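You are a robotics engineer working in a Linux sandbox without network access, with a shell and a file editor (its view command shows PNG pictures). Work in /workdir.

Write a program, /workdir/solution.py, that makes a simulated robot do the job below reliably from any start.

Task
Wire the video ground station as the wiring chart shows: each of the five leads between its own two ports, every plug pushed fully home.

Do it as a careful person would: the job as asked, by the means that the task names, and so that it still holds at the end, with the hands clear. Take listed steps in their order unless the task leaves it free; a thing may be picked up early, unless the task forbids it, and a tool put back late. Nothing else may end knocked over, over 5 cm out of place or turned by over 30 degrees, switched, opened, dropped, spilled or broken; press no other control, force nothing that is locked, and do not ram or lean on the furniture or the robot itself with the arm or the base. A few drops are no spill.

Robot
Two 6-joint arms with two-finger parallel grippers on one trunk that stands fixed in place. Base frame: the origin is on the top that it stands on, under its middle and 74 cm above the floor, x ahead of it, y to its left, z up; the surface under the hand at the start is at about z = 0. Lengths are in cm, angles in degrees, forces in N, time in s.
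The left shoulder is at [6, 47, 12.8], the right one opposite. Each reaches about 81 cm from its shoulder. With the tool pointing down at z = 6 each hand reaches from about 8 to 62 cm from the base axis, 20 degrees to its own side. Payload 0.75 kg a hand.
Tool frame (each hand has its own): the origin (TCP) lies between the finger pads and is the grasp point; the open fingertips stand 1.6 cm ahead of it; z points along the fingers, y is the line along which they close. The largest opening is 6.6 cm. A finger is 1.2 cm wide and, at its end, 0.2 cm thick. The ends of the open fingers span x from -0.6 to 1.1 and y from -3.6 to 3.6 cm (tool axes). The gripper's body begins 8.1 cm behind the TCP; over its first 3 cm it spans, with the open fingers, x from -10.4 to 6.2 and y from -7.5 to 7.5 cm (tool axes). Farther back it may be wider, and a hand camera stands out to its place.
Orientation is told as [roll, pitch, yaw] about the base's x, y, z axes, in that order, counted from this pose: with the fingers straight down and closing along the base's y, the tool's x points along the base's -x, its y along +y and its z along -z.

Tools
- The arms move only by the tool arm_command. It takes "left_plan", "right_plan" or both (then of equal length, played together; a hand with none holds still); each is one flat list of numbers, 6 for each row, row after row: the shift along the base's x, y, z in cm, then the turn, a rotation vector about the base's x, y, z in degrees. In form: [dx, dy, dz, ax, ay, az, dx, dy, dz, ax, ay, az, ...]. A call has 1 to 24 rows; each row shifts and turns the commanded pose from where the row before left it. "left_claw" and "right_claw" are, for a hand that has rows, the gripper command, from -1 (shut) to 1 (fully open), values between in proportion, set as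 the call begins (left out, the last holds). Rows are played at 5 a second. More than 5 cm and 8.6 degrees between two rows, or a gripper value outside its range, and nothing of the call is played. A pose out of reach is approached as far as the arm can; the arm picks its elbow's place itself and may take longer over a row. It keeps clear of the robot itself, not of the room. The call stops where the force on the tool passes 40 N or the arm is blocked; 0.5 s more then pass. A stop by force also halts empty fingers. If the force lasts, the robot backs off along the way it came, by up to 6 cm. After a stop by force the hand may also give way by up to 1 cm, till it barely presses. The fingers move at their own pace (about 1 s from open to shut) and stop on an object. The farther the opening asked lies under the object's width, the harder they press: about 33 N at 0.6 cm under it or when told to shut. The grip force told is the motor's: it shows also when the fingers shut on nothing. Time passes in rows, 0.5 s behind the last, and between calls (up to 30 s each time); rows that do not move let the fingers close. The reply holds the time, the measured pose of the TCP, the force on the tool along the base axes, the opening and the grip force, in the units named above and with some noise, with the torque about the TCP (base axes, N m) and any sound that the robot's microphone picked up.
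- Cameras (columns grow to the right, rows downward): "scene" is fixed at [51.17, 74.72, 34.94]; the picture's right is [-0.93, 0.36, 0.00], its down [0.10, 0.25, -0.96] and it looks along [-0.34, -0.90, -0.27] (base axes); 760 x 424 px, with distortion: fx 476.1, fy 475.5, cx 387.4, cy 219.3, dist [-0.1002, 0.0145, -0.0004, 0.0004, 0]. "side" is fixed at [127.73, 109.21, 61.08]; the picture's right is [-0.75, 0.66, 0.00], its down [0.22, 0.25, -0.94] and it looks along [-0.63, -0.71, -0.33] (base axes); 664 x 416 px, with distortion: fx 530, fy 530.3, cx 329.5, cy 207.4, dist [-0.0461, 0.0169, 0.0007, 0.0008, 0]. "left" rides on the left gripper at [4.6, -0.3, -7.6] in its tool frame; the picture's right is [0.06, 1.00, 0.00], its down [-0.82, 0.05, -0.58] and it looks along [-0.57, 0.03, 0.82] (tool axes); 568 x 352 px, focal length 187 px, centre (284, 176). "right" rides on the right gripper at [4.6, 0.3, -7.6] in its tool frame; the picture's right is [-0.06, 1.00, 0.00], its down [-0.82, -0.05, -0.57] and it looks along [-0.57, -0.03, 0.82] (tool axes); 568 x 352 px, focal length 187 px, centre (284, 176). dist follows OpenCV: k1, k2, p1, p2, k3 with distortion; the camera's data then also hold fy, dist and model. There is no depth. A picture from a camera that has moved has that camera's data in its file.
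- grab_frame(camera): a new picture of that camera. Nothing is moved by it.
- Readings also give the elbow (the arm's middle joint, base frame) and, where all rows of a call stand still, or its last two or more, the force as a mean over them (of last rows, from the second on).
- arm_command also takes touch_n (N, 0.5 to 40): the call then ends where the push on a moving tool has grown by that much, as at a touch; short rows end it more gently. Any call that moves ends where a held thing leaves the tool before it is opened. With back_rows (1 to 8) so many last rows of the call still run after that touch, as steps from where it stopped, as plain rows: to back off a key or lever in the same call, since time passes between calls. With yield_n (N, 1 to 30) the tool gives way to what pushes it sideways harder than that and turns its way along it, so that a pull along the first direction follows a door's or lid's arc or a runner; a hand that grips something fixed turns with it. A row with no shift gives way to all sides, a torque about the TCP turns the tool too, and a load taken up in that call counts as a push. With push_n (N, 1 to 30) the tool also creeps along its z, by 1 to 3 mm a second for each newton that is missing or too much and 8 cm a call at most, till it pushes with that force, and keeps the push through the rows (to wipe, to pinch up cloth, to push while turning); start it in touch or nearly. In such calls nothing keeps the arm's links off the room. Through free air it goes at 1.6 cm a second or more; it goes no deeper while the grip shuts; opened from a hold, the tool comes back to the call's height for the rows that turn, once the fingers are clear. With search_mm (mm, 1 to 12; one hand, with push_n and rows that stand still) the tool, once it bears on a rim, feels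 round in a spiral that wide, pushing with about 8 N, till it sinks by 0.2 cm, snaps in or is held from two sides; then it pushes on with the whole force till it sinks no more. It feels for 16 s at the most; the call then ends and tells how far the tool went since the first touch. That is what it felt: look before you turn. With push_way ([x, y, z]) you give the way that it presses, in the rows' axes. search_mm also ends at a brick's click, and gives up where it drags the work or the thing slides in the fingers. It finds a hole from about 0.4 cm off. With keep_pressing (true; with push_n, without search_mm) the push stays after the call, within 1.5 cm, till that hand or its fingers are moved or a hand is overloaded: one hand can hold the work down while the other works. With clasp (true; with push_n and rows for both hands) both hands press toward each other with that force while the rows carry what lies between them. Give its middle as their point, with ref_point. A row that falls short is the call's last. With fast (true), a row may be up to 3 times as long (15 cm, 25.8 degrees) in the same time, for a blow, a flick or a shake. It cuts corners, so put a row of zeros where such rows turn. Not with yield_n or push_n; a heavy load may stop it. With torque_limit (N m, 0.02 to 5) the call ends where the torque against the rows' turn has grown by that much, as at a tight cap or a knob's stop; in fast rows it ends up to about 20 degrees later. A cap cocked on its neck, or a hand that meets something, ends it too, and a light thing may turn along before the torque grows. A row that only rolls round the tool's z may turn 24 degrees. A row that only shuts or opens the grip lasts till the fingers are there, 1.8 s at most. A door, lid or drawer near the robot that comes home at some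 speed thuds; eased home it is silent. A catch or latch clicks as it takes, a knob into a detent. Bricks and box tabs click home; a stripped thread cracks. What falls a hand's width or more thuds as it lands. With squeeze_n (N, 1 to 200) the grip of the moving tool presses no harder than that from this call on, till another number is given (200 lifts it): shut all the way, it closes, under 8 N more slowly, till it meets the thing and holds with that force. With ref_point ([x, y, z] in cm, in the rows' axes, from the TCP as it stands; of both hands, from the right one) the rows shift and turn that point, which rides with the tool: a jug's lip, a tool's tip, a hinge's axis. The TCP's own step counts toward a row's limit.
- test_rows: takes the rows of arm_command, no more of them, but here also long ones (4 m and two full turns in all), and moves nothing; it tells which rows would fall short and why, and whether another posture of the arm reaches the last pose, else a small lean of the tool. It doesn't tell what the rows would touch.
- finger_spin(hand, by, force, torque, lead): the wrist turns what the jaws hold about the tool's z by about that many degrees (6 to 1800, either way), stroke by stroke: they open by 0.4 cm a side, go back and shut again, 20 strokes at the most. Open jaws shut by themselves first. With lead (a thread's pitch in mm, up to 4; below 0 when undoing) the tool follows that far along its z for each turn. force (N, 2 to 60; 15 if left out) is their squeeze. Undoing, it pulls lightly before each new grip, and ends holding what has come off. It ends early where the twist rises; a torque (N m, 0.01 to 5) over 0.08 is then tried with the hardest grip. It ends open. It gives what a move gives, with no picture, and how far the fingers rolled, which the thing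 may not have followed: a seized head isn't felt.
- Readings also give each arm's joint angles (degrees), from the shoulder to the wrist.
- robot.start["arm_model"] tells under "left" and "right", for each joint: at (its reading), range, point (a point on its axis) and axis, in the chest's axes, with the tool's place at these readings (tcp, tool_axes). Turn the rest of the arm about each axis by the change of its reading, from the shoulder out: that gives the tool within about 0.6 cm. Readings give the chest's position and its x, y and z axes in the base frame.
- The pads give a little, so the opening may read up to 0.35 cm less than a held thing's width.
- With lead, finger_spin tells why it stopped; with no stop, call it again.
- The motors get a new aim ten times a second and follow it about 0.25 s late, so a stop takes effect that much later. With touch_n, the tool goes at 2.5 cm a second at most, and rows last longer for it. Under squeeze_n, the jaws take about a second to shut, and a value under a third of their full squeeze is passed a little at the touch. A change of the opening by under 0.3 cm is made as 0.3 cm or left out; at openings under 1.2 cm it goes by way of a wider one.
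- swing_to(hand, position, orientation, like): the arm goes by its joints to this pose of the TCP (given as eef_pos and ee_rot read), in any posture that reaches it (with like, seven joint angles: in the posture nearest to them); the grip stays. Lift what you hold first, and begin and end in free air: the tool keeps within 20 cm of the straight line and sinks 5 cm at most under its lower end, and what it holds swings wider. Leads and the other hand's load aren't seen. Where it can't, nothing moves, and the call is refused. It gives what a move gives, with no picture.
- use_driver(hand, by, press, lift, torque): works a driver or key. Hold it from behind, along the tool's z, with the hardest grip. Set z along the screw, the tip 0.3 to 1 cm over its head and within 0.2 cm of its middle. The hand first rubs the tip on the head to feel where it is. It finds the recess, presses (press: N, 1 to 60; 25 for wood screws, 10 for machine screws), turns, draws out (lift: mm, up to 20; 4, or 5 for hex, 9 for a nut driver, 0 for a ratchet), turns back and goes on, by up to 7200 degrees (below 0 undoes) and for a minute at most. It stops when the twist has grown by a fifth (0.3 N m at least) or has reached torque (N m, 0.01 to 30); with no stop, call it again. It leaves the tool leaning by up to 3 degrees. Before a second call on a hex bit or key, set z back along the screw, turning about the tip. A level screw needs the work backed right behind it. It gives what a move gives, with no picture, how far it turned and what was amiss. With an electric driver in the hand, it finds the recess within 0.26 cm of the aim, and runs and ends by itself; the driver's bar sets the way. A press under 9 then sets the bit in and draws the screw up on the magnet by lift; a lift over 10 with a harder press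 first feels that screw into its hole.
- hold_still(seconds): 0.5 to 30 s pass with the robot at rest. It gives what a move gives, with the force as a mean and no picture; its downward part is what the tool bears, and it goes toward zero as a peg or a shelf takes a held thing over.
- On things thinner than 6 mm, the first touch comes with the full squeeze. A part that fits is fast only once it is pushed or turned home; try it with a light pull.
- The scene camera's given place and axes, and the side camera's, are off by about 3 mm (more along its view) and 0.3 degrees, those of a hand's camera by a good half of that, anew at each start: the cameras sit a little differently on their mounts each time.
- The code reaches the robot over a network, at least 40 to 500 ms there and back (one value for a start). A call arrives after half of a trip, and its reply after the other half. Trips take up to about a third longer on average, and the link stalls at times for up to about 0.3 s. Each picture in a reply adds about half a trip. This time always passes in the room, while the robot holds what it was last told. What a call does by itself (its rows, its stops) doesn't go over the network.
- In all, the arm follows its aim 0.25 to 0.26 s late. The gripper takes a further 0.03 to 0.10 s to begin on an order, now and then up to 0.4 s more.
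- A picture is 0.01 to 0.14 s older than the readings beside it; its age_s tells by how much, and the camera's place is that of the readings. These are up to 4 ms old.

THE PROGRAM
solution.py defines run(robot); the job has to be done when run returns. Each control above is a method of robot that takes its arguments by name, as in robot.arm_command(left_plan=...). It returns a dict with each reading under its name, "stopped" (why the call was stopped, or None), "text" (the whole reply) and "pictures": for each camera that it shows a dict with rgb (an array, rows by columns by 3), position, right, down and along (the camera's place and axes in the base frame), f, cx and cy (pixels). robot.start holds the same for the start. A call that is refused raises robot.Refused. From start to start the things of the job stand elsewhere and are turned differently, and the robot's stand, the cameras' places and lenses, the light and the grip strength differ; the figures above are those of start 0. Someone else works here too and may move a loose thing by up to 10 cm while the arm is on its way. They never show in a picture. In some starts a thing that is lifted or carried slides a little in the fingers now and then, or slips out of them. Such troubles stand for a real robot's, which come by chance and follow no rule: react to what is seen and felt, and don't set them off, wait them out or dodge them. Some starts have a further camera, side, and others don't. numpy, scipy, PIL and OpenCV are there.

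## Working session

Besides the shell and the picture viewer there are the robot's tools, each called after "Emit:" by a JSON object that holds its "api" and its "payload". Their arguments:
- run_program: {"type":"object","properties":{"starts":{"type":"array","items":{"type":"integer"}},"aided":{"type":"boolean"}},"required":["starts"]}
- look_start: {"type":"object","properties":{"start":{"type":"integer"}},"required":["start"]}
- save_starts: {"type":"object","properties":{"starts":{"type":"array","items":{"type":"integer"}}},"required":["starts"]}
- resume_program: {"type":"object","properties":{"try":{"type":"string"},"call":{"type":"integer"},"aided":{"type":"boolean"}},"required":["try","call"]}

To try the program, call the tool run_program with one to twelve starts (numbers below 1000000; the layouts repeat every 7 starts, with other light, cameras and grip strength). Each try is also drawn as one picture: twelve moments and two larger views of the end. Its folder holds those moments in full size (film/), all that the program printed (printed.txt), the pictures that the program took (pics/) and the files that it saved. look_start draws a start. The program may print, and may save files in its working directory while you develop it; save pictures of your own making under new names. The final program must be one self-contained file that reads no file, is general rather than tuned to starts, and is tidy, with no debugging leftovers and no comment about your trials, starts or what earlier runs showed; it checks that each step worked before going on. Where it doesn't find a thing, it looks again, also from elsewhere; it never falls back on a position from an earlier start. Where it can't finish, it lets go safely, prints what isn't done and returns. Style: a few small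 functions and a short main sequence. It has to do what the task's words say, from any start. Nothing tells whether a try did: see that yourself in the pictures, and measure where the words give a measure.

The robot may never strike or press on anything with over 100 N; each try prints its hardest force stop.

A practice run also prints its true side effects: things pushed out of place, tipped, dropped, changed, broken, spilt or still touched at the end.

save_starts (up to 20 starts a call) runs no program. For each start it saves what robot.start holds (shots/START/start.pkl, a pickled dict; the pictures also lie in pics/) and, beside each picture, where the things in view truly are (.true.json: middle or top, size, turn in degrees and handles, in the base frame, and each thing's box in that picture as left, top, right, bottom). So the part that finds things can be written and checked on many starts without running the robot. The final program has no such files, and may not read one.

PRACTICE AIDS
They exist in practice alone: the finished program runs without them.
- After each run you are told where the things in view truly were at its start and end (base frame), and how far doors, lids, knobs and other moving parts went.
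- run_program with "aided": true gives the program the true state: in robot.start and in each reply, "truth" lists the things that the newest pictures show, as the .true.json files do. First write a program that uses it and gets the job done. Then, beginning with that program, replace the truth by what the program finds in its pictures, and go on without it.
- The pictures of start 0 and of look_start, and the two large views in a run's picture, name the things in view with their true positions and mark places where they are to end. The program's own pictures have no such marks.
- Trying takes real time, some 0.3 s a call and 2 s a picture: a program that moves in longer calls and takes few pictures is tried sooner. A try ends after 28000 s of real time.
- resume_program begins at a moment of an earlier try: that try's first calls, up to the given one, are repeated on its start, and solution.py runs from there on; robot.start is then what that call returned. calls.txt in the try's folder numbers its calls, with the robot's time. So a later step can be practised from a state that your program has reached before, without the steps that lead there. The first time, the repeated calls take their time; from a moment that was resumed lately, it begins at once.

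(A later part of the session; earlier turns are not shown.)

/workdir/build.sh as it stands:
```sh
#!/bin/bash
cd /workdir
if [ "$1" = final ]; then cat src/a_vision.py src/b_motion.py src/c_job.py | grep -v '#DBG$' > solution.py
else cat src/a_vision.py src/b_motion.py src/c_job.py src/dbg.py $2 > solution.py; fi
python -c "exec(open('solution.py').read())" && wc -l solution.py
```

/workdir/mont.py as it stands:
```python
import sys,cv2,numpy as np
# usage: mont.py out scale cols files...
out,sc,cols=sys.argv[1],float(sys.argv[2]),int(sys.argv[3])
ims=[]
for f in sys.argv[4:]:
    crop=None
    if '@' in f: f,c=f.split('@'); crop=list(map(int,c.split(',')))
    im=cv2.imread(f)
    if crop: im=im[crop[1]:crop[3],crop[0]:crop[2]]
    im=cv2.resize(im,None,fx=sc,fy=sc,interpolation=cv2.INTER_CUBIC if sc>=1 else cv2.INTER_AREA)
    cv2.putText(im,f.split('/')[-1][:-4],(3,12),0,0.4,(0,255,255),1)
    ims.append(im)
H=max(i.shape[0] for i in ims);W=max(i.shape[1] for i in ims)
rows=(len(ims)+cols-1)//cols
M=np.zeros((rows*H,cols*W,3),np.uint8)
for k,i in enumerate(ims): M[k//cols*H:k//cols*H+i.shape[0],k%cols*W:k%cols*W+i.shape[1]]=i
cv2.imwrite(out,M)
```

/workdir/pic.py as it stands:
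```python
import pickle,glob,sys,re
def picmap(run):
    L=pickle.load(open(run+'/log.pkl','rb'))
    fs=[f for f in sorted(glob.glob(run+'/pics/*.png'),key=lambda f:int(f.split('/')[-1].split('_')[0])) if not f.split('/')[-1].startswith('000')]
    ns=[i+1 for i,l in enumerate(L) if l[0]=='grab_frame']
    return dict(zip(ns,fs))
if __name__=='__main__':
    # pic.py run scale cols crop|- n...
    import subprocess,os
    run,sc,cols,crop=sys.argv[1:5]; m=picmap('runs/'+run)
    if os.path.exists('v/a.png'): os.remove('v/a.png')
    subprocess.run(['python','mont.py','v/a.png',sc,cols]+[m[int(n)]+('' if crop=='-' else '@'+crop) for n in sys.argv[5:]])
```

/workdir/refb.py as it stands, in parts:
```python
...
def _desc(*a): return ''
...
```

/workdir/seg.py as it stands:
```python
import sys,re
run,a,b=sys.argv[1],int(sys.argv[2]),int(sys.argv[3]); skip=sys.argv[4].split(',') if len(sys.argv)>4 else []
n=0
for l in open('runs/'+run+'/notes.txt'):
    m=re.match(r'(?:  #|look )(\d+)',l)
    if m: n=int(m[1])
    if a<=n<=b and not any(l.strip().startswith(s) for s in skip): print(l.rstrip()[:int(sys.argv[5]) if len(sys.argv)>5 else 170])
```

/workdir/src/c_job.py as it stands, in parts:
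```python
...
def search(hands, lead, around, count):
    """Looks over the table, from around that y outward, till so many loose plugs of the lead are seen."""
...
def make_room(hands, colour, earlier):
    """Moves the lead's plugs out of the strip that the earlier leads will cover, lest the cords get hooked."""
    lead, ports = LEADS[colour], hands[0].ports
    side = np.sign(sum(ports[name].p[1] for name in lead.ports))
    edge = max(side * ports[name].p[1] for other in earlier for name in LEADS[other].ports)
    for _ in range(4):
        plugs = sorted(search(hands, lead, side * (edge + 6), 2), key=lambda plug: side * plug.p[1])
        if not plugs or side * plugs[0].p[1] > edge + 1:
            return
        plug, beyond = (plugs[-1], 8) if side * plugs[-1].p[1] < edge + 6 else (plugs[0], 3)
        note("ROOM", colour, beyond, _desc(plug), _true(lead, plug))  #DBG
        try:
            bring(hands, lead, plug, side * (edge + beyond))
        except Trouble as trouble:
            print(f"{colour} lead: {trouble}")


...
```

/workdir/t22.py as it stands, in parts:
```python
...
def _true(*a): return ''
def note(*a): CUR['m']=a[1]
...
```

Emit:
{"api": "run_program", "payload": {"starts": [302,303,304,305,306,307,309,310,311,312,313,314], "aided": true}}

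```text
start 302: the program ran to its end; ended at 928 s after 763 calls; force stops 0; side effects: none; picture: runs/029_start302/film.png
truly, at the start (base frame, cm): blue lead middle [32.2, -22.7, 0.4]; blue plug middle [22.5, -29.2, 0.6], turned 109.0 degrees; blue plug middle [21.7, -22.9, 0.6], turned 111.0 degrees; red lead middle [29.5, -14.7, 0.3]; red plug middle [19.9, -18.1, 0.7], turned 90.0 degrees; red plug middle [17.7, -12.7, 0.6], turned 94.0 degrees; white lead middle [30.7, -2.3, 0.2]; white plug middle [20.8, -7.3, 0.5], turned 100.0 degrees; white plug middle [19.7, -1.2, 0.5], turned 100.0 degrees; yellow lead middle [30.4, 13.5, 0.3]; yellow plug middle [20.5, 8.5, 0.6], turned 106.0 degrees; yellow plug middle [18.8, 14.4, 0.6], turned 106.0 degrees; green lead middle [36.6, 22.4, 0.2]; green plug middle [26.6, 17.4, 0.6], turned 100.0 degrees; green plug middle [25.5, 23.5, 0.6], turned 100.0 degrees
truly, at the end (base frame, cm): blue lead middle [23.8, -15.8, 2.1]; blue plug middle [14.0, -23.9, 3.7], turned 90.0 degrees; blue plug middle [14.0, -12.1, 3.6], turned 90.0 degrees; red lead middle [22.6, -7.5, 1.9]; red plug middle [13.9, -18.9, 3.6], turned 91.0 degrees; red plug middle [13.9, 1.2, 3.6], turned 89.0 degrees; white lead middle [24.3, -1.0, 1.7]; white plug middle [14.0, -7.7, 3.6], turned 90.0 degrees; white plug middle [14.0, 5.4, 3.6], turned 90.0 degrees; yellow lead middle [23.9, 4.7, 2.0]; yellow plug middle [13.7, -3.6, 3.6], turned 90.0 degrees; yellow plug middle [13.7, 14.5, 3.6], turned 90.0 degrees; green lead middle [24.3, 16.1, 1.8]; green plug middle [13.9, 9.6, 3.6], turned 90.0 degrees; green plug middle [13.9, 22.9, 3.6], turned 90.0 degrees
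#144 shuffled
#763 All five leads are wired.

start 303: the program ran to its end; ended at 1123 s after 971 calls; force stops 0; side effects: none; picture: runs/029_start303/film.png
truly, at the start (base frame, cm): blue lead middle [34.3, -25.0, 0.4]; blue plug middle [26.4, -31.1, 0.6], turned 107.0 degrees; blue plug middle [22.1, -25.6, 0.6], turned 99.0 degrees; red lead middle [33.8, -21.8, 0.3]; red plug middle [22.9, -19.3, 0.6], turned 61.0 degrees; red plug middle [26.0, -13.9, 0.6], turned 60.0 degrees; white lead middle [31.6, 1.0, 0.2]; white plug middle [21.7, -4.1, 0.5], turned 101.0 degrees; white plug middle [20.5, 2.0, 0.5], turned 101.0 degrees; yellow lead middle [29.2, 14.7, 0.3]; yellow plug middle [19.1, 9.7, 0.6], turned 100.0 degrees; yellow plug middle [18.0, 15.8, 0.6], turned 100.0 degrees; green lead middle [30.0, 33.0, 0.3]; green plug middle [22.1, 25.2, 0.6], turned 118.0 degrees; green plug middle [19.1, 30.7, 0.6], turned 118.0 degrees
truly, at the end (base frame, cm): blue lead middle [24.3, -18.2, 1.8]; blue plug middle [14.0, -23.9, 3.6], turned 90.0 degrees; blue plug middle [13.9, -12.1, 3.6], turned 90.0 degrees; red lead middle [23.7, -8.9, 2.0]; red plug middle [13.9, -18.9, 3.6], turned 90.0 degrees; red plug middle [13.9, 1.2, 3.6], turned 90.0 degrees; white lead middle [24.3, -1.3, 1.7]; white plug middle [14.0, -7.7, 3.6], turned 90.0 degrees; white plug middle [14.0, 5.4, 3.6], turned 90.0 degrees; yellow lead middle [23.9, 5.3, 1.9]; yellow plug middle [13.7, -3.6, 3.6], turned 90.0 degrees; yellow plug middle [13.7, 14.5, 3.6], turned 90.0 degrees; green lead middle [24.3, 16.1, 1.8]; green plug middle [13.9, 9.6, 3.6], turned 89.0 degrees; green plug middle [13.9, 22.9, 3.6], turned 91.0 degrees
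#172 shuffled
#489 red lead, monitor 12 V: the fingers did not close on the plug alone
#514 red lead, monitor 12 V: the fingers did not close on the plug alone
#540 red lead, monitor 12 V: the fingers did not close on the plug alone
#565 red lead, monitor 12 V: the fingers did not close on the plug alone
#593 red lead, monitor 12 V: the fingers did not close on the plug alone
#700 blue lead, recorder OUT: the plug did not get to the port
#971 All five leads are wired.

start 304: the program ran to its end; ended at 880 s after 727 calls; force stops 0; side effects: none; picture: runs/029_start304/film.png
truly, at the start (base frame, cm): blue lead middle [27.0, -32.2, 0.3]; blue plug middle [16.2, -34.5, 0.6], turned 86.0 degrees; blue plug middle [16.6, -28.3, 0.6], turned 86.0 degrees; red lead middle [28.6, -11.8, 0.3]; red plug middle [19.6, -17.4, 0.6], turned 114.0 degrees; red plug middle [17.1, -11.8, 0.6], turned 114.0 degrees; white lead middle [33.9, -3.2, 0.2]; white plug middle [23.4, -7.1, 0.5], turned 94.0 degrees; white plug middle [23.0, -0.9, 0.5], turned 94.0 degrees; yellow lead middle [31.4, 8.1, 0.3]; yellow plug middle [20.1, 7.7, 0.6], turned 76.0 degrees; yellow plug middle [21.6, 13.8, 0.6], turned 76.0 degrees; green lead middle [31.3, 25.8, 0.3]; green plug middle [22.8, 18.6, 0.6], turned 114.0 degrees; green plug middle [20.3, 24.3, 0.6], turned 114.0 degrees
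truly, at the end (base frame, cm): blue lead middle [24.4, -17.9, 1.9]; blue plug middle [13.9, -23.9, 3.6], turned 90.0 degrees; blue plug middle [14.0, -12.1, 3.6], turned 90.0 degrees; red lead middle [23.6, -9.5, 1.9]; red plug middle [13.9, -18.9, 3.6], turned 90.0 degrees; red plug middle [13.9, 1.2, 3.6], turned 90.0 degrees; white lead middle [24.3, -1.0, 1.7]; white plug middle [14.0, -7.7, 3.6], turned 90.0 degrees; white plug middle [14.0, 5.4, 3.6], turned 90.0 degrees; yellow lead middle [23.9, 5.2, 1.9]; yellow plug middle [13.7, -3.6, 3.6], turned 90.0 degrees; yellow plug middle [13.7, 14.5, 3.6], turned 89.0 degrees; green lead middle [24.3, 16.2, 1.8]; green plug middle [13.9, 9.6, 3.6], turned 90.0 degrees; green plug middle [13.9, 22.9, 3.6], turned 90.0 degrees
#155 shuffled
#727 All five leads are wired.

start 305: the program ran to its end; ended at 1239 s after 797 calls; force stops 0; side effects: none; picture: runs/029_start305/film.png
truly, at the start (base frame, cm): blue lead middle [28.8, -26.5, 0.3]; blue plug middle [17.7, -27.3, 0.6], turned 78.0 degrees; blue plug middle [19.0, -21.3, 0.6], turned 78.0 degrees; red lead middle [35.3, -11.0, 0.3]; red plug middle [26.9, -18.3, 0.6], turned 114.0 degrees; red plug middle [24.3, -12.6, 0.6], turned 114.0 degrees; white lead middle [31.7, 2.5, 0.2]; white plug middle [24.1, -5.6, 0.5], turned 121.0 degrees; white plug middle [21.0, -0.3, 0.5], turned 121.0 degrees; yellow lead middle [34.2, 14.0, 0.3]; yellow plug middle [25.2, 7.0, 0.6], turned 112.0 degrees; yellow plug middle [22.9, 12.7, 0.6], turned 112.0 degrees; green lead middle [27.9, 26.7, 0.3]; green plug middle [16.9, 25.3, 0.6], turned 81.0 degrees; green plug middle [17.8, 31.4, 0.6], turned 81.0 degrees
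truly, at the end (base frame, cm): blue lead middle [24.4, -17.9, 1.8]; blue plug middle [14.0, -23.9, 3.6], turned 90.0 degrees; blue plug middle [14.0, -12.1, 3.6], turned 90.0 degrees; red lead middle [23.7, -8.8, 1.8]; red plug middle [13.9, -18.9, 3.6], turned 90.0 degrees; red plug middle [13.9, 1.2, 3.6], turned 90.0 degrees; white lead middle [24.2, -0.5, 1.6]; white plug middle [14.0, -7.7, 3.6], turned 90.0 degrees; white plug middle [14.0, 5.4, 3.6], turned 90.0 degrees; yellow lead middle [23.9, 5.3, 1.9]; yellow plug middle [13.7, -3.6, 3.6], turned 90.0 degrees; yellow plug middle [13.7, 14.5, 3.6], turned 90.0 degrees; green lead middle [24.3, 16.1, 1.8]; green plug middle [13.9, 9.6, 3.6], turned 90.0 degrees; green plug middle [13.9, 22.9, 3.6], turned 90.0 degrees
#159 shuffled
#797 All five leads are wired.

start 306: the program ran to its end; ended at 1109 s after 822 calls; force stops 0; side effects: none; picture: runs/029_start306/film.png
truly, at the start (base frame, cm): blue lead middle [36.5, -25.1, 0.2]; blue plug middle [25.8, -28.2, 0.6], turned 90.0 degrees; blue plug middle [25.8, -22.0, 0.6], turned 90.0 degrees; red lead middle [34.7, -11.9, 0.4]; red plug middle [25.0, -17.6, 0.6], turned 108.0 degrees; red plug middle [23.7, -12.0, 0.7], turned 104.0 degrees; white lead middle [27.9, -4.7, 0.2]; white plug middle [17.0, -2.7, 0.5], turned 63.0 degrees; white plug middle [19.6, 2.9, 0.5], turned 63.0 degrees; yellow lead middle [34.3, 13.8, 0.3]; yellow plug middle [23.8, 9.4, 0.6], turned 96.0 degrees; yellow plug middle [23.1, 15.6, 0.6], turned 96.0 degrees; green lead middle [29.4, 29.6, 0.3]; green plug middle [19.0, 25.6, 0.6], turned 95.0 degrees; green plug middle [18.5, 31.8, 0.6], turned 95.0 degrees
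truly, at the end (base frame, cm): blue lead middle [24.4, -17.8, 1.8]; blue plug middle [14.0, -23.9, 3.6], turned 90.0 degrees; blue plug middle [14.0, -12.1, 3.6], turned 90.0 degrees; red lead middle [23.7, -8.9, 1.9]; red plug middle [13.9, -18.9, 3.6], turned 90.0 degrees; red plug middle [13.9, 1.2, 3.6], turned 90.0 degrees; white lead middle [24.3, -1.2, 1.7]; white plug middle [14.0, -7.7, 3.6], turned 90.0 degrees; white plug middle [13.9, 5.4, 3.6], turned 90.0 degrees; yellow lead middle [23.9, 5.3, 1.9]; yellow plug middle [13.7, -3.6, 3.6], turned 90.0 degrees; yellow plug middle [13.7, 14.5, 3.6], turned 90.0 degrees; green lead middle [24.3, 16.1, 1.9]; green plug middle [13.9, 9.6, 3.6], turned 90.0 degrees; green plug middle [13.9, 22.9, 3.7], turned 89.0 degrees
#164 shuffled
#552 blue lead, monitor VIDEO: the fingers did not close on the plug alone
#822 All five leads are wired.

start 307: the program ran to its end; ended at 1025 s after 789 calls; force stops 0; side effects: none; picture: runs/029_start307/film.png
truly, at the start (base frame, cm): blue lead middle [30.1, -25.7, 0.3]; blue plug middle [19.8, -29.7, 0.6], turned 96.0 degrees; blue plug middle [19.1, -23.5, 0.6], turned 93.0 degrees; red lead middle [28.1, -16.5, 0.3]; red plug middle [17.2, -19.2, 0.6], turned 87.0 degrees; red plug middle [17.7, -13.1, 0.6], turned 87.0 degrees; white lead middle [28.0, 0.0, 0.3]; white plug middle [16.9, -3.1, 0.5], turned 91.0 degrees; white plug middle [17.8, 3.2, 0.5], turned 91.0 degrees; yellow lead middle [31.3, 8.8, 0.4]; yellow plug middle [20.1, 10.2, 0.6], turned 66.0 degrees; yellow plug middle [22.3, 15.9, 0.6], turned 67.0 degrees; green lead middle [33.2, 22.6, 0.3]; green plug middle [22.2, 21.3, 0.6], turned 80.0 degrees; green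 plug middle [23.2, 27.4, 0.6], turned 80.0 degrees
truly, at the end (base frame, cm): blue lead middle [24.4, -18.0, 1.9]; blue plug middle [14.0, -23.9, 3.6], turned 90.0 degrees; blue plug middle [14.0, -12.1, 3.6], turned 90.0 degrees; red lead middle [23.6, -9.2, 1.7]; red plug middle [13.9, -18.9, 3.6], turned 90.0 degrees; red plug middle [13.9, 1.2, 3.6], turned 89.0 degrees; white lead middle [22.6, -3.9, 2.1]; white plug middle [14.0, -7.7, 3.6], turned 90.0 degrees; white plug middle [14.0, 5.4, 3.5], turned 90.0 degrees; yellow lead middle [23.7, 4.4, 2.0]; yellow plug middle [13.7, -3.6, 3.6], turned 90.0 degrees; yellow plug middle [13.7, 14.5, 3.6], turned 90.0 degrees; green lead middle [24.3, 16.1, 1.8]; green plug middle [13.9, 9.6, 3.6], turned 91.0 degrees; green plug middle [13.9, 22.9, 3.6], turned 90.0 degrees
#155 shuffled
#789 All five leads are wired.

start 309: the program ran to its end; ended at 1212 s after 852 calls; force stops 0; side effects: none; picture: runs/029_start309/film.png
truly, at the start (base frame, cm): blue lead middle [32.2, -22.7, 0.4]; blue plug middle [22.5, -29.2, 0.6], turned 109.0 degrees; blue plug middle [21.7, -22.9, 0.6], turned 111.0 degrees; red lead middle [29.5, -14.7, 0.3]; red plug middle [19.9, -18.1, 0.7], turned 90.0 degrees; red plug middle [17.7, -12.7, 0.6], turned 94.0 degrees; white lead middle [30.7, -2.3, 0.2]; white plug middle [20.8, -7.3, 0.5], turned 100.0 degrees; white plug middle [19.7, -1.2, 0.5], turned 100.0 degrees; yellow lead middle [30.4, 13.5, 0.3]; yellow plug middle [20.5, 8.5, 0.6], turned 106.0 degrees; yellow plug middle [18.8, 14.4, 0.6], turned 106.0 degrees; green lead middle [36.6, 22.4, 0.2]; green plug middle [26.6, 17.4, 0.6], turned 100.0 degrees; green plug middle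 [25.5, 23.5, 0.6], turned 100.0 degrees
truly, at the end (base frame, cm): blue lead middle [23.7, -16.0, 2.0]; blue plug middle [14.0, -23.9, 3.6], turned 90.0 degrees; blue plug middle [13.9, -12.1, 3.6], turned 90.0 degrees; red lead middle [22.6, -7.4, 1.9]; red plug middle [13.9, -18.9, 3.6], turned 90.0 degrees; red plug middle [13.9, 1.2, 3.6], turned 90.0 degrees; white lead middle [24.3, -1.1, 1.6]; white plug middle [14.0, -7.7, 3.6], turned 90.0 degrees; white plug middle [14.0, 5.4, 3.5], turned 90.0 degrees; yellow lead middle [23.9, 4.9, 1.9]; yellow plug middle [13.7, -3.6, 3.6], turned 90.0 degrees; yellow plug middle [13.7, 14.5, 3.6], turned 90.0 degrees; green lead middle [24.3, 16.0, 1.7]; green plug middle [14.0, 9.6, 3.5], turned 89.0 degrees; green plug middle [13.9, 22.9, 3.6], turned 90.0 degrees
#163 shuffled
#852 All five leads are wired.

start 310: the program ran to its end; ended at 1278 s after 851 calls; force stops 0; side effects: none; picture: runs/029_start310/film.png
truly, at the start (base frame, cm): blue lead middle [34.3, -25.0, 0.4]; blue plug middle [26.4, -31.1, 0.6], turned 107.0 degrees; blue plug middle [22.1, -25.6, 0.6], turned 99.0 degrees; red lead middle [33.8, -21.8, 0.3]; red plug middle [22.9, -19.3, 0.6], turned 61.0 degrees; red plug middle [26.0, -13.9, 0.6], turned 60.0 degrees; white lead middle [31.6, 1.0, 0.2]; white plug middle [21.7, -4.1, 0.5], turned 101.0 degrees; white plug middle [20.5, 2.0, 0.5], turned 101.0 degrees; yellow lead middle [29.2, 14.7, 0.3]; yellow plug middle [19.1, 9.7, 0.6], turned 100.0 degrees; yellow plug middle [18.0, 15.8, 0.6], turned 100.0 degrees; green lead middle [30.0, 33.0, 0.3]; green plug middle [22.1, 25.2, 0.6], turned 118.0 degrees; green plug middle [19.1, 30.7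, 0.6], turned 118.0 degrees
truly, at the end (base frame, cm): blue lead middle [24.3, -17.5, 1.8]; blue plug middle [13.9, -23.9, 3.6], turned 90.0 degrees; blue plug middle [14.0, -12.1, 3.6], turned 90.0 degrees; red lead middle [23.7, -9.0, 2.0]; red plug middle [13.9, -18.9, 3.6], turned 90.0 degrees; red plug middle [13.9, 1.2, 3.6], turned 89.0 degrees; white lead middle [24.3, -1.3, 1.7]; white plug middle [14.0, -7.7, 3.6], turned 90.0 degrees; white plug middle [14.0, 5.4, 3.6], turned 90.0 degrees; yellow lead middle [23.9, 5.4, 1.9]; yellow plug middle [13.7, -3.6, 3.6], turned 91.0 degrees; yellow plug middle [13.7, 14.5, 3.6], turned 90.0 degrees; green lead middle [24.3, 16.4, 1.7]; green plug middle [14.0, 9.6, 3.5], turned 91.0 degrees; green plug middle [13.9, 22.9, 3.6], turned 90.0 degrees
#162 shuffled
#490 red lead, monitor 12 V: the fingers did not close on the plug alone
#851 All five leads are wired.

start 311: the program ran to its end; ended at 961 s after 746 calls; force stops 0; side effects: none; picture: runs/029_start311/film.png
truly, at the start (base frame, cm): blue lead middle [27.0, -32.2, 0.3]; blue plug middle [16.2, -34.5, 0.6], turned 86.0 degrees; blue plug middle [16.6, -28.3, 0.6], turned 86.0 degrees; red lead middle [28.6, -11.8, 0.3]; red plug middle [19.6, -17.4, 0.6], turned 114.0 degrees; red plug middle [17.1, -11.8, 0.6], turned 114.0 degrees; white lead middle [33.9, -3.2, 0.2]; white plug middle [23.4, -7.1, 0.5], turned 94.0 degrees; white plug middle [23.0, -0.9, 0.5], turned 94.0 degrees; yellow lead middle [31.4, 8.1, 0.3]; yellow plug middle [20.1, 7.8, 0.6], turned 76.0 degrees; yellow plug middle [21.6, 13.8, 0.6], turned 76.0 degrees; green lead middle [31.3, 25.9, 0.3]; green plug middle [22.8, 18.6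, 0.6], turned 114.0 degrees; green plug middle [20.2, 24.3, 0.6], turned 114.0 degrees
truly, at the end (base frame, cm): blue lead middle [24.4, -18.0, 1.8]; blue plug middle [14.0, -23.9, 3.6], turned 90.0 degrees; blue plug middle [14.0, -12.1, 3.6], turned 90.0 degrees; red lead middle [23.6, -9.6, 1.9]; red plug middle [14.0, -18.9, 3.6], turned 90.0 degrees; red plug middle [13.9, 1.2, 3.6], turned 90.0 degrees; white lead middle [24.3, -1.3, 1.6]; white plug middle [14.0, -7.7, 3.6], turned 90.0 degrees; white plug middle [14.0, 5.4, 3.5], turned 90.0 degrees; yellow lead middle [23.9, 5.3, 1.9]; yellow plug middle [13.7, -3.6, 3.6], turned 90.0 degrees; yellow plug middle [13.7, 14.5, 3.6], turned 90.0 degrees; green lead middle [24.3, 16.1, 1.7]; green plug middle [13.9, 9.6, 3.5], turned 90.0 degrees; green plug middle [13.9, 22.9, 3.6], turned 91.0 degrees
#156 shuffled
#746 All five leads are wired.

start 312: the program ran to its end; ended at 973 s after 770 calls; force stops 0; side effects: none; picture: runs/029_start312/film.png
truly, at the start (base frame, cm): blue lead middle [28.8, -26.5, 0.3]; blue plug middle [17.7, -27.3, 0.6], turned 78.0 degrees; blue plug middle [18.9, -21.3, 0.6], turned 78.0 degrees; red lead middle [35.3, -11.0, 0.3]; red plug middle [26.9, -18.3, 0.6], turned 114.0 degrees; red plug middle [24.3, -12.6, 0.6], turned 114.0 degrees; white lead middle [31.7, 2.5, 0.2]; white plug middle [24.1, -5.6, 0.5], turned 121.0 degrees; white plug middle [21.0, -0.3, 0.5], turned 121.0 degrees; yellow lead middle [34.2, 13.9, 0.3]; yellow plug middle [25.2, 6.9, 0.6], turned 112.0 degrees; yellow plug middle [22.9, 12.7, 0.6], turned 112.0 degrees; green lead middle [27.9, 26.7, 0.3]; green plug middle [16.9, 25.3, 0.6], turned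 81.0 degrees; green plug middle [17.8, 31.4, 0.6], turned 81.0 degrees
truly, at the end (base frame, cm): blue lead middle [24.4, -17.9, 1.8]; blue plug middle [14.0, -23.9, 3.6], turned 90.0 degrees; blue plug middle [14.0, -12.1, 3.6], turned 90.0 degrees; red lead middle [23.7, -8.9, 1.9]; red plug middle [14.0, -18.9, 3.6], turned 90.0 degrees; red plug middle [13.9, 1.2, 3.6], turned 90.0 degrees; white lead middle [24.3, -1.0, 1.7]; white plug middle [14.0, -7.7, 3.6], turned 90.0 degrees; white plug middle [14.0, 5.4, 3.6], turned 90.0 degrees; yellow lead middle [23.9, 5.4, 1.9]; yellow plug middle [13.7, -3.6, 3.6], turned 90.0 degrees; yellow plug middle [13.7, 14.5, 3.6], turned 90.0 degrees; green lead middle [24.3, 16.1, 1.7]; green plug middle [14.0, 9.6, 3.5], turned 90.0 degrees; green plug middle [13.9, 22.9, 3.6], turned 90.0 degrees
#164 shuffled
#770 All five leads are wired.

start 313: the program ran to its end; ended at 1084 s after 825 calls; force stops 0; side effects: none; picture: runs/029_start313/film.png
truly, at the start (base frame, cm): blue lead middle [36.5, -25.1, 0.2]; blue plug middle [25.8, -28.2, 0.6], turned 90.0 degrees; blue plug middle [25.8, -22.0, 0.6], turned 90.0 degrees; red lead middle [34.7, -11.9, 0.4]; red plug middle [25.0, -17.6, 0.6], turned 108.0 degrees; red plug middle [23.7, -12.0, 0.7], turned 104.0 degrees; white lead middle [27.9, -4.7, 0.2]; white plug middle [17.0, -2.8, 0.5], turned 63.0 degrees; white plug middle [19.6, 2.9, 0.5], turned 63.0 degrees; yellow lead middle [34.3, 13.8, 0.3]; yellow plug middle [23.8, 9.4, 0.6], turned 96.0 degrees; yellow plug middle [23.1, 15.6, 0.6], turned 96.0 degrees; green lead middle [29.4, 29.6, 0.3]; green plug middle [19.0, 25.6, 0.6], turned 94.0 degrees; green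 plug middle [18.5, 31.8, 0.6], turned 94.0 degrees
truly, at the end (base frame, cm): blue lead middle [24.4, -17.8, 1.8]; blue plug middle [13.9, -23.9, 3.6], turned 90.0 degrees; blue plug middle [14.0, -12.1, 3.6], turned 90.0 degrees; red lead middle [23.7, -8.9, 1.9]; red plug middle [13.9, -18.9, 3.6], turned 90.0 degrees; red plug middle [13.9, 1.2, 3.6], turned 90.0 degrees; white lead middle [24.3, -1.3, 1.7]; white plug middle [14.0, -7.7, 3.6], turned 90.0 degrees; white plug middle [14.0, 5.4, 3.6], turned 90.0 degrees; yellow lead middle [23.9, 5.3, 1.9]; yellow plug middle [13.7, -3.6, 3.6], turned 90.0 degrees; yellow plug middle [13.7, 14.5, 3.6], turned 90.0 degrees; green lead middle [24.3, 16.1, 1.8]; green plug middle [13.9, 9.6, 3.6], turned 90.0 degrees; green plug middle [13.9, 22.9, 3.6], turned 90.0 degrees
#160 shuffled
#448 red lead, hub 12 V: the plug has shifted in the fingers
#825 All five leads are wired.

start 314: the program ran to its end; ended at 942 s after 771 calls; force stops 0; side effects: none; picture: runs/029_start314/film.png
truly, at the start (base frame, cm): blue lead middle [30.1, -25.7, 0.3]; blue plug middle [19.8, -29.7, 0.6], turned 96.0 degrees; blue plug middle [19.1, -23.5, 0.6], turned 93.0 degrees; red lead middle [28.1, -16.5, 0.3]; red plug middle [17.2, -19.3, 0.6], turned 87.0 degrees; red plug middle [17.6, -13.1, 0.6], turned 87.0 degrees; white lead middle [28.0, 0.0, 0.3]; white plug middle [16.9, -3.1, 0.5], turned 91.0 degrees; white plug middle [17.8, 3.2, 0.5], turned 91.0 degrees; yellow lead middle [31.3, 8.8, 0.4]; yellow plug middle [20.1, 10.2, 0.6], turned 66.0 degrees; yellow plug middle [22.3, 15.9, 0.6], turned 67.0 degrees; green lead middle [33.3, 22.6, 0.3]; green plug middle [22.2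, 21.3, 0.6], turned 80.0 degrees; green plug middle [23.2, 27.4, 0.6], turned 80.0 degrees
truly, at the end (base frame, cm): blue lead middle [24.4, -18.0, 1.8]; blue plug middle [14.0, -23.9, 3.6], turned 90.0 degrees; blue plug middle [13.9, -12.1, 3.6], turned 90.0 degrees; red lead middle [23.6, -9.2, 1.7]; red plug middle [13.9, -18.9, 3.6], turned 90.0 degrees; red plug middle [13.9, 1.2, 3.6], turned 90.0 degrees; white lead middle [22.5, -3.8, 2.1]; white plug middle [14.0, -7.7, 3.6], turned 90.0 degrees; white plug middle [14.0, 5.4, 3.6], turned 89.0 degrees; yellow lead middle [23.8, 4.6, 2.0]; yellow plug middle [13.7, -3.6, 3.6], turned 90.0 degrees; yellow plug middle [13.7, 14.5, 3.6], turned 90.0 degrees; green lead middle [24.3, 16.1, 1.9]; green plug middle [14.0, 9.6, 3.7], turned 90.0 degrees; green plug middle [13.9, 22.9, 3.6], turned 90.0 degrees
#157 shuffled
#771 All five leads are wired.
```

```bash
cd /workdir; grep -E '^(ROOM|PRINT|SHUFFLE)' runs/029_start303/notes.txt | cut -c1-150; python seg.py 029_start303 462 515 'look,cand,test,at_port' 190 | grep -v '^  #.*[0-9]x \[.*\] p=.*o=6' | sed -E 's/ r=\[[^]]*\]//; s/ w=.*//' | grep -vE '^  #(4[7-8][0-9]|50[0-9]).* 1x' | head -50
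```

```text
SHUFFLE blue [ 22.19 -25.89   0.6 ] hd 188.5 pitch 0.0 [ 28.63 -18.87   0.6 ] hd 189.4 pitch -0.0
SHUFFLE blue [ 26.47 -31.44   0.6 ] hd 196.9 pitch -0.0 [ 29.64 -24.98   0.6 ] hd 189.4 pitch -0.0
SHUFFLE yellow [19.37  9.39  0.66] hd 190.2 pitch -0.0 [28.01 -2.48  0.66] hd 169.2 pitch -0.0
SHUFFLE yellow [18.25 15.52  0.66] hd 190.2 pitch -0.0 [29.18  3.61  0.66] hd 169.2 pitch -0.0
PRINT shuffled
ROOM yellow 8 [28.36  3.91  0.66] hd 182.5 pitch -0.0 TRUE d=[-0.15 -0.1  -0.14] yaw 183.0 pitch 5
ROOM yellow 3 [26.54 -0.99  0.66] hd 205.7 pitch 0.0 TRUE d=[-0.04 -0.08  0.06] yaw 206.0 pitch 0
ROOM blue 8 [ 29.49 -24.9    0.6 ] hd 184.2 pitch 0.1 TRUE d=[-0.07 -0.   -0.1 ] yaw 184.0 pitch 2
ROOM blue 3 [ 27.62 -18.31   0.6 ] hd 177.3 pitch 0.0 TRUE d=[-0.04 -0.02  0.  ] yaw 177.0 pitch 0
PRINT red lead, monitor 12 V: the fingers did not close on the plug alone
PRINT red lead, monitor 12 V: the fingers did not close on the plug alone
PRINT red lead, monitor 12 V: the fingers did not close on the plug alone
PRINT red lead, monitor 12 V: the fingers did not close on the plug alone
PRINT red lead, monitor 12 V: the fingers did not close on the plug alone
PRINT blue lead, recorder OUT: the plug did not get to the port
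PRINT All five leads are wired.
  #462 t=531 r 4x [-1.22  0.03 -0.06 -0.15  0.39  1.06] p=[14.59, 0.64, 4.76] F=[18.0, -1.0, -1.3] o=1.16
lean [1.04 0.11 0.01] [0.   0.11 0.66] [18.  -1.  -1.3] [17.  -3.4 -5.1]
leaned [1.04 0.11 0.01] [18.  -1.  -1.3] 17.00 True None
  #463 t=533 r 6x [ 5.89 -0.75  0.31  0.75 -2.29 -5.9 ] p=[14.59, 0.69, 4.76] F=[1.4, 5.1, -4.8] o=1.16
  #464 t=535 r 2x [0. 0. 0. 0. 0. 0.] p=[14.59, 0.67, 4.78] F=[-2.4, -4.1, -0.9] o=2.44
  #465 t=536 r 5x [ 2.26 -0.02  3.89  0.    0.    0.  ] p=[16.48, 0.48, 8.17] F=[0.2, 0.3, -4.9] o=2.44
  #466 t=537 r 2x [-0.68  0.06 -0.04  0.1  -5.72  0.58] p=[15.98, 0.71, 8.61] F=[4.6, 10.8, -1.2] o=2.44
JOB red monitor 12 V [ 22.41 -19.88   0.66] hd 208.3 pitch -0.0 TRUE d=[-0.09 -0.09  0.06] yaw 208.0 pitch 0
refit 0.92 [ 22.42 -19.86   0.68] hd 208.3 pitch -0.2 TRUE d=[-0.09 -0.07  0.08] yaw 208.0 pitch 0
HOLD right Hold(swerve=0, tilt=30) True
  #474 t=547 r 2x [0. 0. 0. 0. 0. 0.] p=[22.43, -20.19, 7.92] F=[-1.2, -0.9, 0.5] o=2.38
  #475 t=548 r 4x [ 0.39  0.15 -2.33 -4.79 10.22 13.69] p=[22.61, -20.27, 5.25] F=[-4.0, -5.7, -0.6] o=2.38
refit 0.92 [ 22.46 -19.86   0.7 ] hd 208.5 pitch 0.6 TRUE d=[-0.05 -0.07  0.1 ] yaw 208.0 pitch 0
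  #477 t=550 r 2x [ 0.31  0.26 -1.36 -0.07 -0.19  0.09] p=[22.81, -20.02, 3.89] F=[-4.3, -4.3, 1.3] o=2.38
refit 0.96 [ 22.43 -19.88   0.65] hd 208.7 pitch -0.6 TRUE d=[-0.08 -0.09  0.05] yaw 208.0 pitch 0
  #479 t=551 r 4x [ 0.08  0.01 -1.21  0.27 -0.49 -0.04] p=[23.18, -19.65, 3.11] F=[0.2, 0.8, 9.8] o=2.38
  #483 t=555 r 2x [0. 0. 0. 0. 0. 0.] p=[23.29, -19.95, 3.09] F=[3.8, 4.6, 14.8] o=1.68
  #484 t=556 r 2x [-0.4  -0.06 -0.41 -0.75  0.88  0.64] p=[23.27, -19.96, 3.08] F=[4.7, 2.0, 17.2] o=1.68
bottom [ 0.33  0.04  0.88  0.84 -1.05 -0.65]
  #487 t=558 r 2x [0. 0. 0. 0. 0. 0.] p=[22.98, -19.82, 3.08] F=[3.4, 0.8, 19.8] o=0.76
  #488 t=560 r 2x [0. 0. 0. 0. 0. 0.] p=[22.41, -20.16, 2.27] F=[0.4, 1.4, 2.1] o=2.48
  #489 t=561 r 5x [1.97 1.09 3.9  0.   0.   0.  ] p=[23.95, -19.35, 5.35] F=[-1.0, -1.9, -3.7] o=2.48
PRINT red lead, monitor 12 V: the fingers did not close on the plug alone
  #490 t=563 r 8x [ -8.13  -0.15   3.     1.99  -6.22 -29.46] p=[16.28, -19.13, 8.63] F=[4.1, 5.0, -0.7] o=2.48
  #492 t=565 r 4x [ 0.93 -1.43  1.07  0.58  0.03  0.18] p=[17.13, -20.33, 9.74] F=[2.5, 5.6, -0.8] o=2.48
JOB red monitor 12 V [ 22.11 -20.79   0.66] hd 213.4 pitch -0.0 TRUE d=[-0.09 -0.    0.06] yaw 214.0 pitch 0
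refit 0.98 [ 22.12 -20.78   0.68] hd 213.7 pitch -0.3 TRUE d=[-0.09  0.01  0.08] yaw 214.0 pitch 0
HOLD right Hold(swerve=0, tilt=30) True
  #500 t=574 r 2x [0. 0. 0. 0. 0. 0.] p=[22.34, -20.82, 7.3] F=[1.0, 1.1, 1.0] o=2.41
  #501 t=575 r 4x [ 0.13 -0.13 -1.72 -4.62  9.74 18.91] p=[22.31, -21.15, 5.5] F=[-3.3, -5.6, -0.2] o=2.41
refit 0.96 [ 22.12 -20.78   0.65] hd 213.4 pitch -0.6 TRUE d=[-0.09  0.01  0.05] yaw 214.0 pitch 0
  #503 t=576 r 2x [ 0.31  0.28 -1.6  -0.04 -0.05 -0.13] p=[22.55, -20.87, 4.15] F=[-0.9, -1.5, 1.9] o=2.41
refit 0.94 [ 22.14 -20.77   0.68] hd 213.5 pitch 0.3 TRUE d=[-0.07  0.02  0.08] yaw 214.0 pitch 0
  #505 t=578 r 4x [ 0.12  0.   -1.44 -0.06  0.01  0.3 ] p=[22.64, -20.73, 3.18] F=[1.6, 1.6, 3.3] o=2.41
  #507 t=581 r 2x [0. 0. 0. 0. 0. 0.] p=[22.64, -20.76, 3.22] F=[0.1, 0.4, 2.2] o=1.58
  #508 t=582 r 2x [ 0.03 -0.11 -0.51  0.01  0.06  0.05] p=[22.66, -20.71, 3.18] F=[-3.1, -2.4, 6.4] o=1.58
  #510 t=583 r 1x [ 0.   -0.08 -0.13  0.    0.    0.  ] p=[22.66, -20.71, 3.15] F=[-0.3, 1.9, 10.7] o=1.58
  #511 t=584 r 1x [0.  0.  0.1 0.  0.  0. ] p=[22.6, -20.74, 3.13] F=[0.4, 3.4, 11.1] o=1.55
bottom [-0.07  0.13  0.92  0.13  0.03  0.05]
  #512 t=585 r 2x [0. 0. 0. 0. 0. 0.] p=[22.56, -20.68, 3.3] F=[-0.4, 2.0, 9.6] o=0.0
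  #513 t=587 r 2x [0. 0. 0. 0. 0. 0.] p=[22.54, -20.65, 3.31] F=[0.2, 0.0, 0.0] o=2.41
  #514 t=589 r 5x [1.87 1.21 3.91 0.   0.   0.  ] p=[24.29, -20.0, 6.13] F=[-3.3, -2.1, -2.0] o=2.41
PRINT red lead, monitor 12 V: the fingers did not close on the plug alone
  #515 t=591 r 8x [ -8.38   0.54   2.24   1.66  -5.17 -34.38] p=[16.48, -19.21, 8.51] F=[4.0, 4.4, -0.1] o=2.41
```

```bash
cd /workdir && python pic.py 029_start303 1.3 3 140,20,430,260 476 478 502 504 $(python seg.py 029_start303 516 640 '' 60 | grep -B1 -E '^refit' | grep -oE '^look [0-9]+' | awk '{print $2}' | sed -n '2p;5p;8p;11p;12p' | tr '\n' ' '); python seg.py 029_start303 516 720 'look,cand,test,at_port,#,miss,lean,refit,find_tip' 150 | head -40
```

```text
JOB red monitor 12 V [ 22.37 -21.06   0.66] hd 217.6 pitch 0.0 TRUE d=[-0.04 -0.07  0.06] yaw 218.0 pitch 0
HOLD right Hold(swerve=0, tilt=30) True
bottom [ 0.25  0.06  0.9   0.51 -0.83 -0.62]
PRINT red lead, monitor 12 V: the fingers did not close on the plug alone
JOB red monitor 12 V [ 22.28 -21.78   0.66] hd 220.9 pitch 0.0 TRUE d=[-0.03 -0.09  0.06] yaw 221.0 pitch 0
HOLD right Hold(swerve=0, tilt=30) True
bottom [ 0.17 -0.04  0.99  0.42 -0.6  -0.43]
PRINT red lead, monitor 12 V: the fingers did not close on the plug alone
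JOB red monitor 12 V [ 22.45 -21.93   0.66] hd 222.9 pitch 0.0 TRUE d=[-0.06 -0.04  0.06] yaw 223.0 pitch 0
HOLD right Hold(swerve=-15, tilt=30) True
bottom [ 0.24  0.08  0.94  1.02 -1.1  -0.65]
PRINT red lead, monitor 12 V: the fingers did not close on the plug alone
JOB red monitor 12 V [ 22.21 -21.84   0.66] hd 221.8 pitch 0.1 TRUE d=[-0.1  -0.05  0.06] yaw 221.0 pitch 0
HOLD right Hold(swerve=-15, tilt=30) True
bottom [-0.22  0.03  0.09  0.08  0.21  0.22]
held [ 22.28 -21.97   0.66] hd 207.7 pitch -0.0 TRUE d=[-0.02 -0.08  0.06] yaw 208.0 pitch 0
JOB blue recorder OUT [ 17.64 -25.03   0.6 ] hd 238.3 pitch 0.1 TRUE d=[-0.24 -0.   -0.3 ] yaw 230.0 pitch 14
HOLD right Hold(swerve=-30, tilt=30) False
bottom [-0.04 -0.07 -0.31 -0.51  0.23 -0.19]
held [ 17.25 -25.51   0.87] hd 199.5 pitch 8.9 TRUE d=[-0.01  0.   -0.02] yaw 200.0 pitch 10
JOB blue recorder OUT [ 21.66 -12.37   0.6 ] hd 180.7 pitch 0.0 TRUE d=[ 0.01 -0.08  0.  ] yaw 180.0 pitch 0
HOLD right Hold(swerve=0, tilt=30) True
bottom [-0.03 -0.1  -0.16  0.2   0.1  -0.33]
held [ 21.65 -12.83   0.6 ] hd 181.9 pitch 0.2 TRUE d=[-0.   -0.04  0.  ] yaw 182.0 pitch 0
PRINT blue lead, recorder OUT: the plug did not get to the port
JOB blue monitor VIDEO [ 24.16 -25.78   0.6 ] hd 220.8 pitch -0.1 TRUE d=[-0.01 -0.06 -0.  ] yaw 221.0 pitch 0
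HOLD right Hold(swerve=-15, tilt=30) True
```

View /workdir/v/a.png

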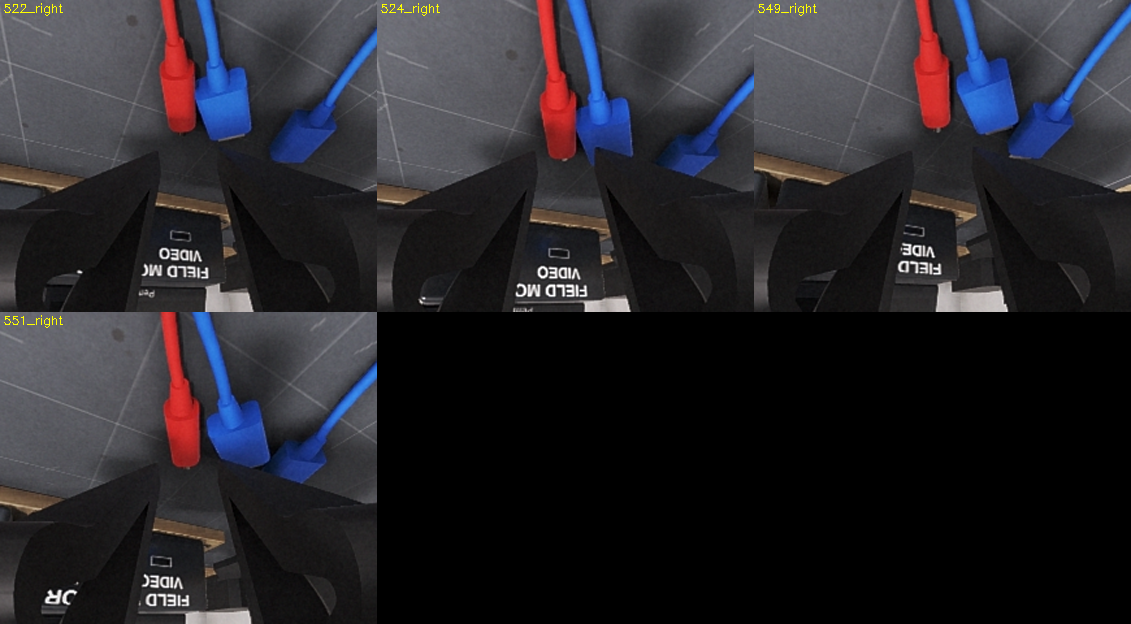

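```bash
cd /workdir && python seg.py 029_start303 696 701 'look,cand,test,at_port' 330 | cut -c1-330 | head -8; python - <<'E'
p='/workdir/src/c_job.py'; s=open(p).read()
def rep(a,b):
    global s
    assert s.count(a)==1,a
    s=s.replace(a,b)
rep('''    for _ in range(4):
        plugs = sorted(search(hands, lead, side * (edge + 6), 2), key=lambda plug: side * plug.p[1])
''','''    berth = 1.25 * edge + 2     # there is more room toward the sides
    for _ in range(4):
        plugs = sorted(search(hands, lead, side * (berth + 2), 2), key=lambda plug: side * plug.p[1])
''')
rep('''        plug, beyond = (plugs[-1], 8) if side * plugs[-1].p[1] < edge + 6 else (plugs[0], 3)
        note("ROOM", colour, beyond, _desc(plug), _true(lead, plug))  #DBG
''','''        plug, out = (plugs[-1], berth + 5) if side * plugs[-1].p[1] < berth + 3 else (plugs[0], berth)
        note("ROOM", colour, out, _desc(plug), _true(lead, plug))  #DBG
''')
rep('side * (edge + beyond))','side * out)')
open(p,'w').write(s)
E
for s in 302 304 305 306 307 309 310 311 312 313 314; do echo -n "$s: "; grep -E '^ROOM' runs/029_start$s/notes.txt | sed -E 's/ROOM (\w+) ([0-9]) \[ *([-0-9.]+) +([-0-9.]+) .*/\1\2(\3,\4)/' | tr '\n' ' '; echo; done
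```

```text
  #696 t=780 r 2x [0. 0. 0. 0. 0. 0.] p=[22.0, -12.95, 1.9] r=[1.7, -30.7, -179.8] F=[0.3, -2.8, 8.1] o=2.01 w=-137.9
refit 0.79 [ 21.68 -12.83   0.63] hd 181.9 pitch 0.9 TRUE d=[ 0.03 -0.04  0.03] yaw 182.0 pitch 0
held [ 21.65 -12.83   0.6 ] hd 181.9 pitch 0.2 TRUE d=[-0.   -0.04  0.  ] yaw 182.0 pitch 0
  #698 t=782 r 10x [-3.64  0.39  3.   -0.    0.16 -1.92] p=[20.81, -12.81, 6.86] r=[2.5, -31.3, 179.8] F=[-0.2, 0.0, -0.5] o=0.0 w=-133.6 ['stopped in row 6 (right hand): the held thing left the tool; the commanded pose is now the measured one']
  #699 t=784 r 2x [0. 0. 0. 0. 0. 0.] p=[20.84, -12.83, 6.85] r=[2.6, -31.2, 179.7] F=[-1.3, -1.1, -0.8] o=3.2 w=-133.5
  #700 t=785 r 5x [2.28 0.06 3.88 0.   0.   0.  ] p=[22.97, -12.75, 10.23] r=[3.3, -31.6, 179.6] F=[-2.3, -1.2, -2.5] o=3.2 w=-132.5
PRINT blue lead, recorder OUT: the plug did not get to the port
  #701 t=787 r 7x [-7.31  0.   -1.99  1.42 -5.84 -0.34] p=[15.91, -12.88, 8.48] r=[1.7, -25.7, 180.0] F=[3.7, 6.6, -0.9] o=3.2 w=-126.4
302: yellow8(28.65,4.43) yellow3(26.74,-0.29) blue3(30.88,-17.74) 
304: yellow8(26.38,7.88) yellow3(28.64,2.34) red8(28.39,-10.48) red3(29.75,-4.07) 
305: yellow8(30.63,8.36) yellow3(29.27,3.84) blue8(30.78,-23.18) blue3(31.78,-17.86) 
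306: yellow8(29.58,4.06) yellow3(27.69,-1.87) red8(21.38,-7.04) red3(23.56,-1.44) 
307: yellow8(23.16,8.21) yellow3(24.57,3.66) red8(24.35,-9.32) red3(23.08,-3.69) 
309: green8(25.42,18.81) green3(25.63,12.88) red8(28.61,-7.12) red3(30.99,-1.38) 
310: green8(28.21,16.41) green3(24.64,10.32) blue8(29.81,-23.17) blue3(31.89,-16.73) 
311: green8(26.3,19.09) green3(27.69,13.43) blue8(28.13,-23.95) blue3(28.15,-17.51) 
312: yellow8(28.49,8.88) yellow3(29.72,2.75) red8(31.04,-12.04) red3(30.24,-5.3) 
313: yellow8(25.09,4.77) yellow3(24.,-0.72) red8(30.69,-7.89) red3(29.89,-2.74) 
314: yellow8(30.99,5.39) yellow3(26.39,0.99) red8(24.23,-8.71) red3(23.18,-1.86) 
```

```bash
cd /workdir && ./build.sh dev
```

```text
1007 solution.py
```

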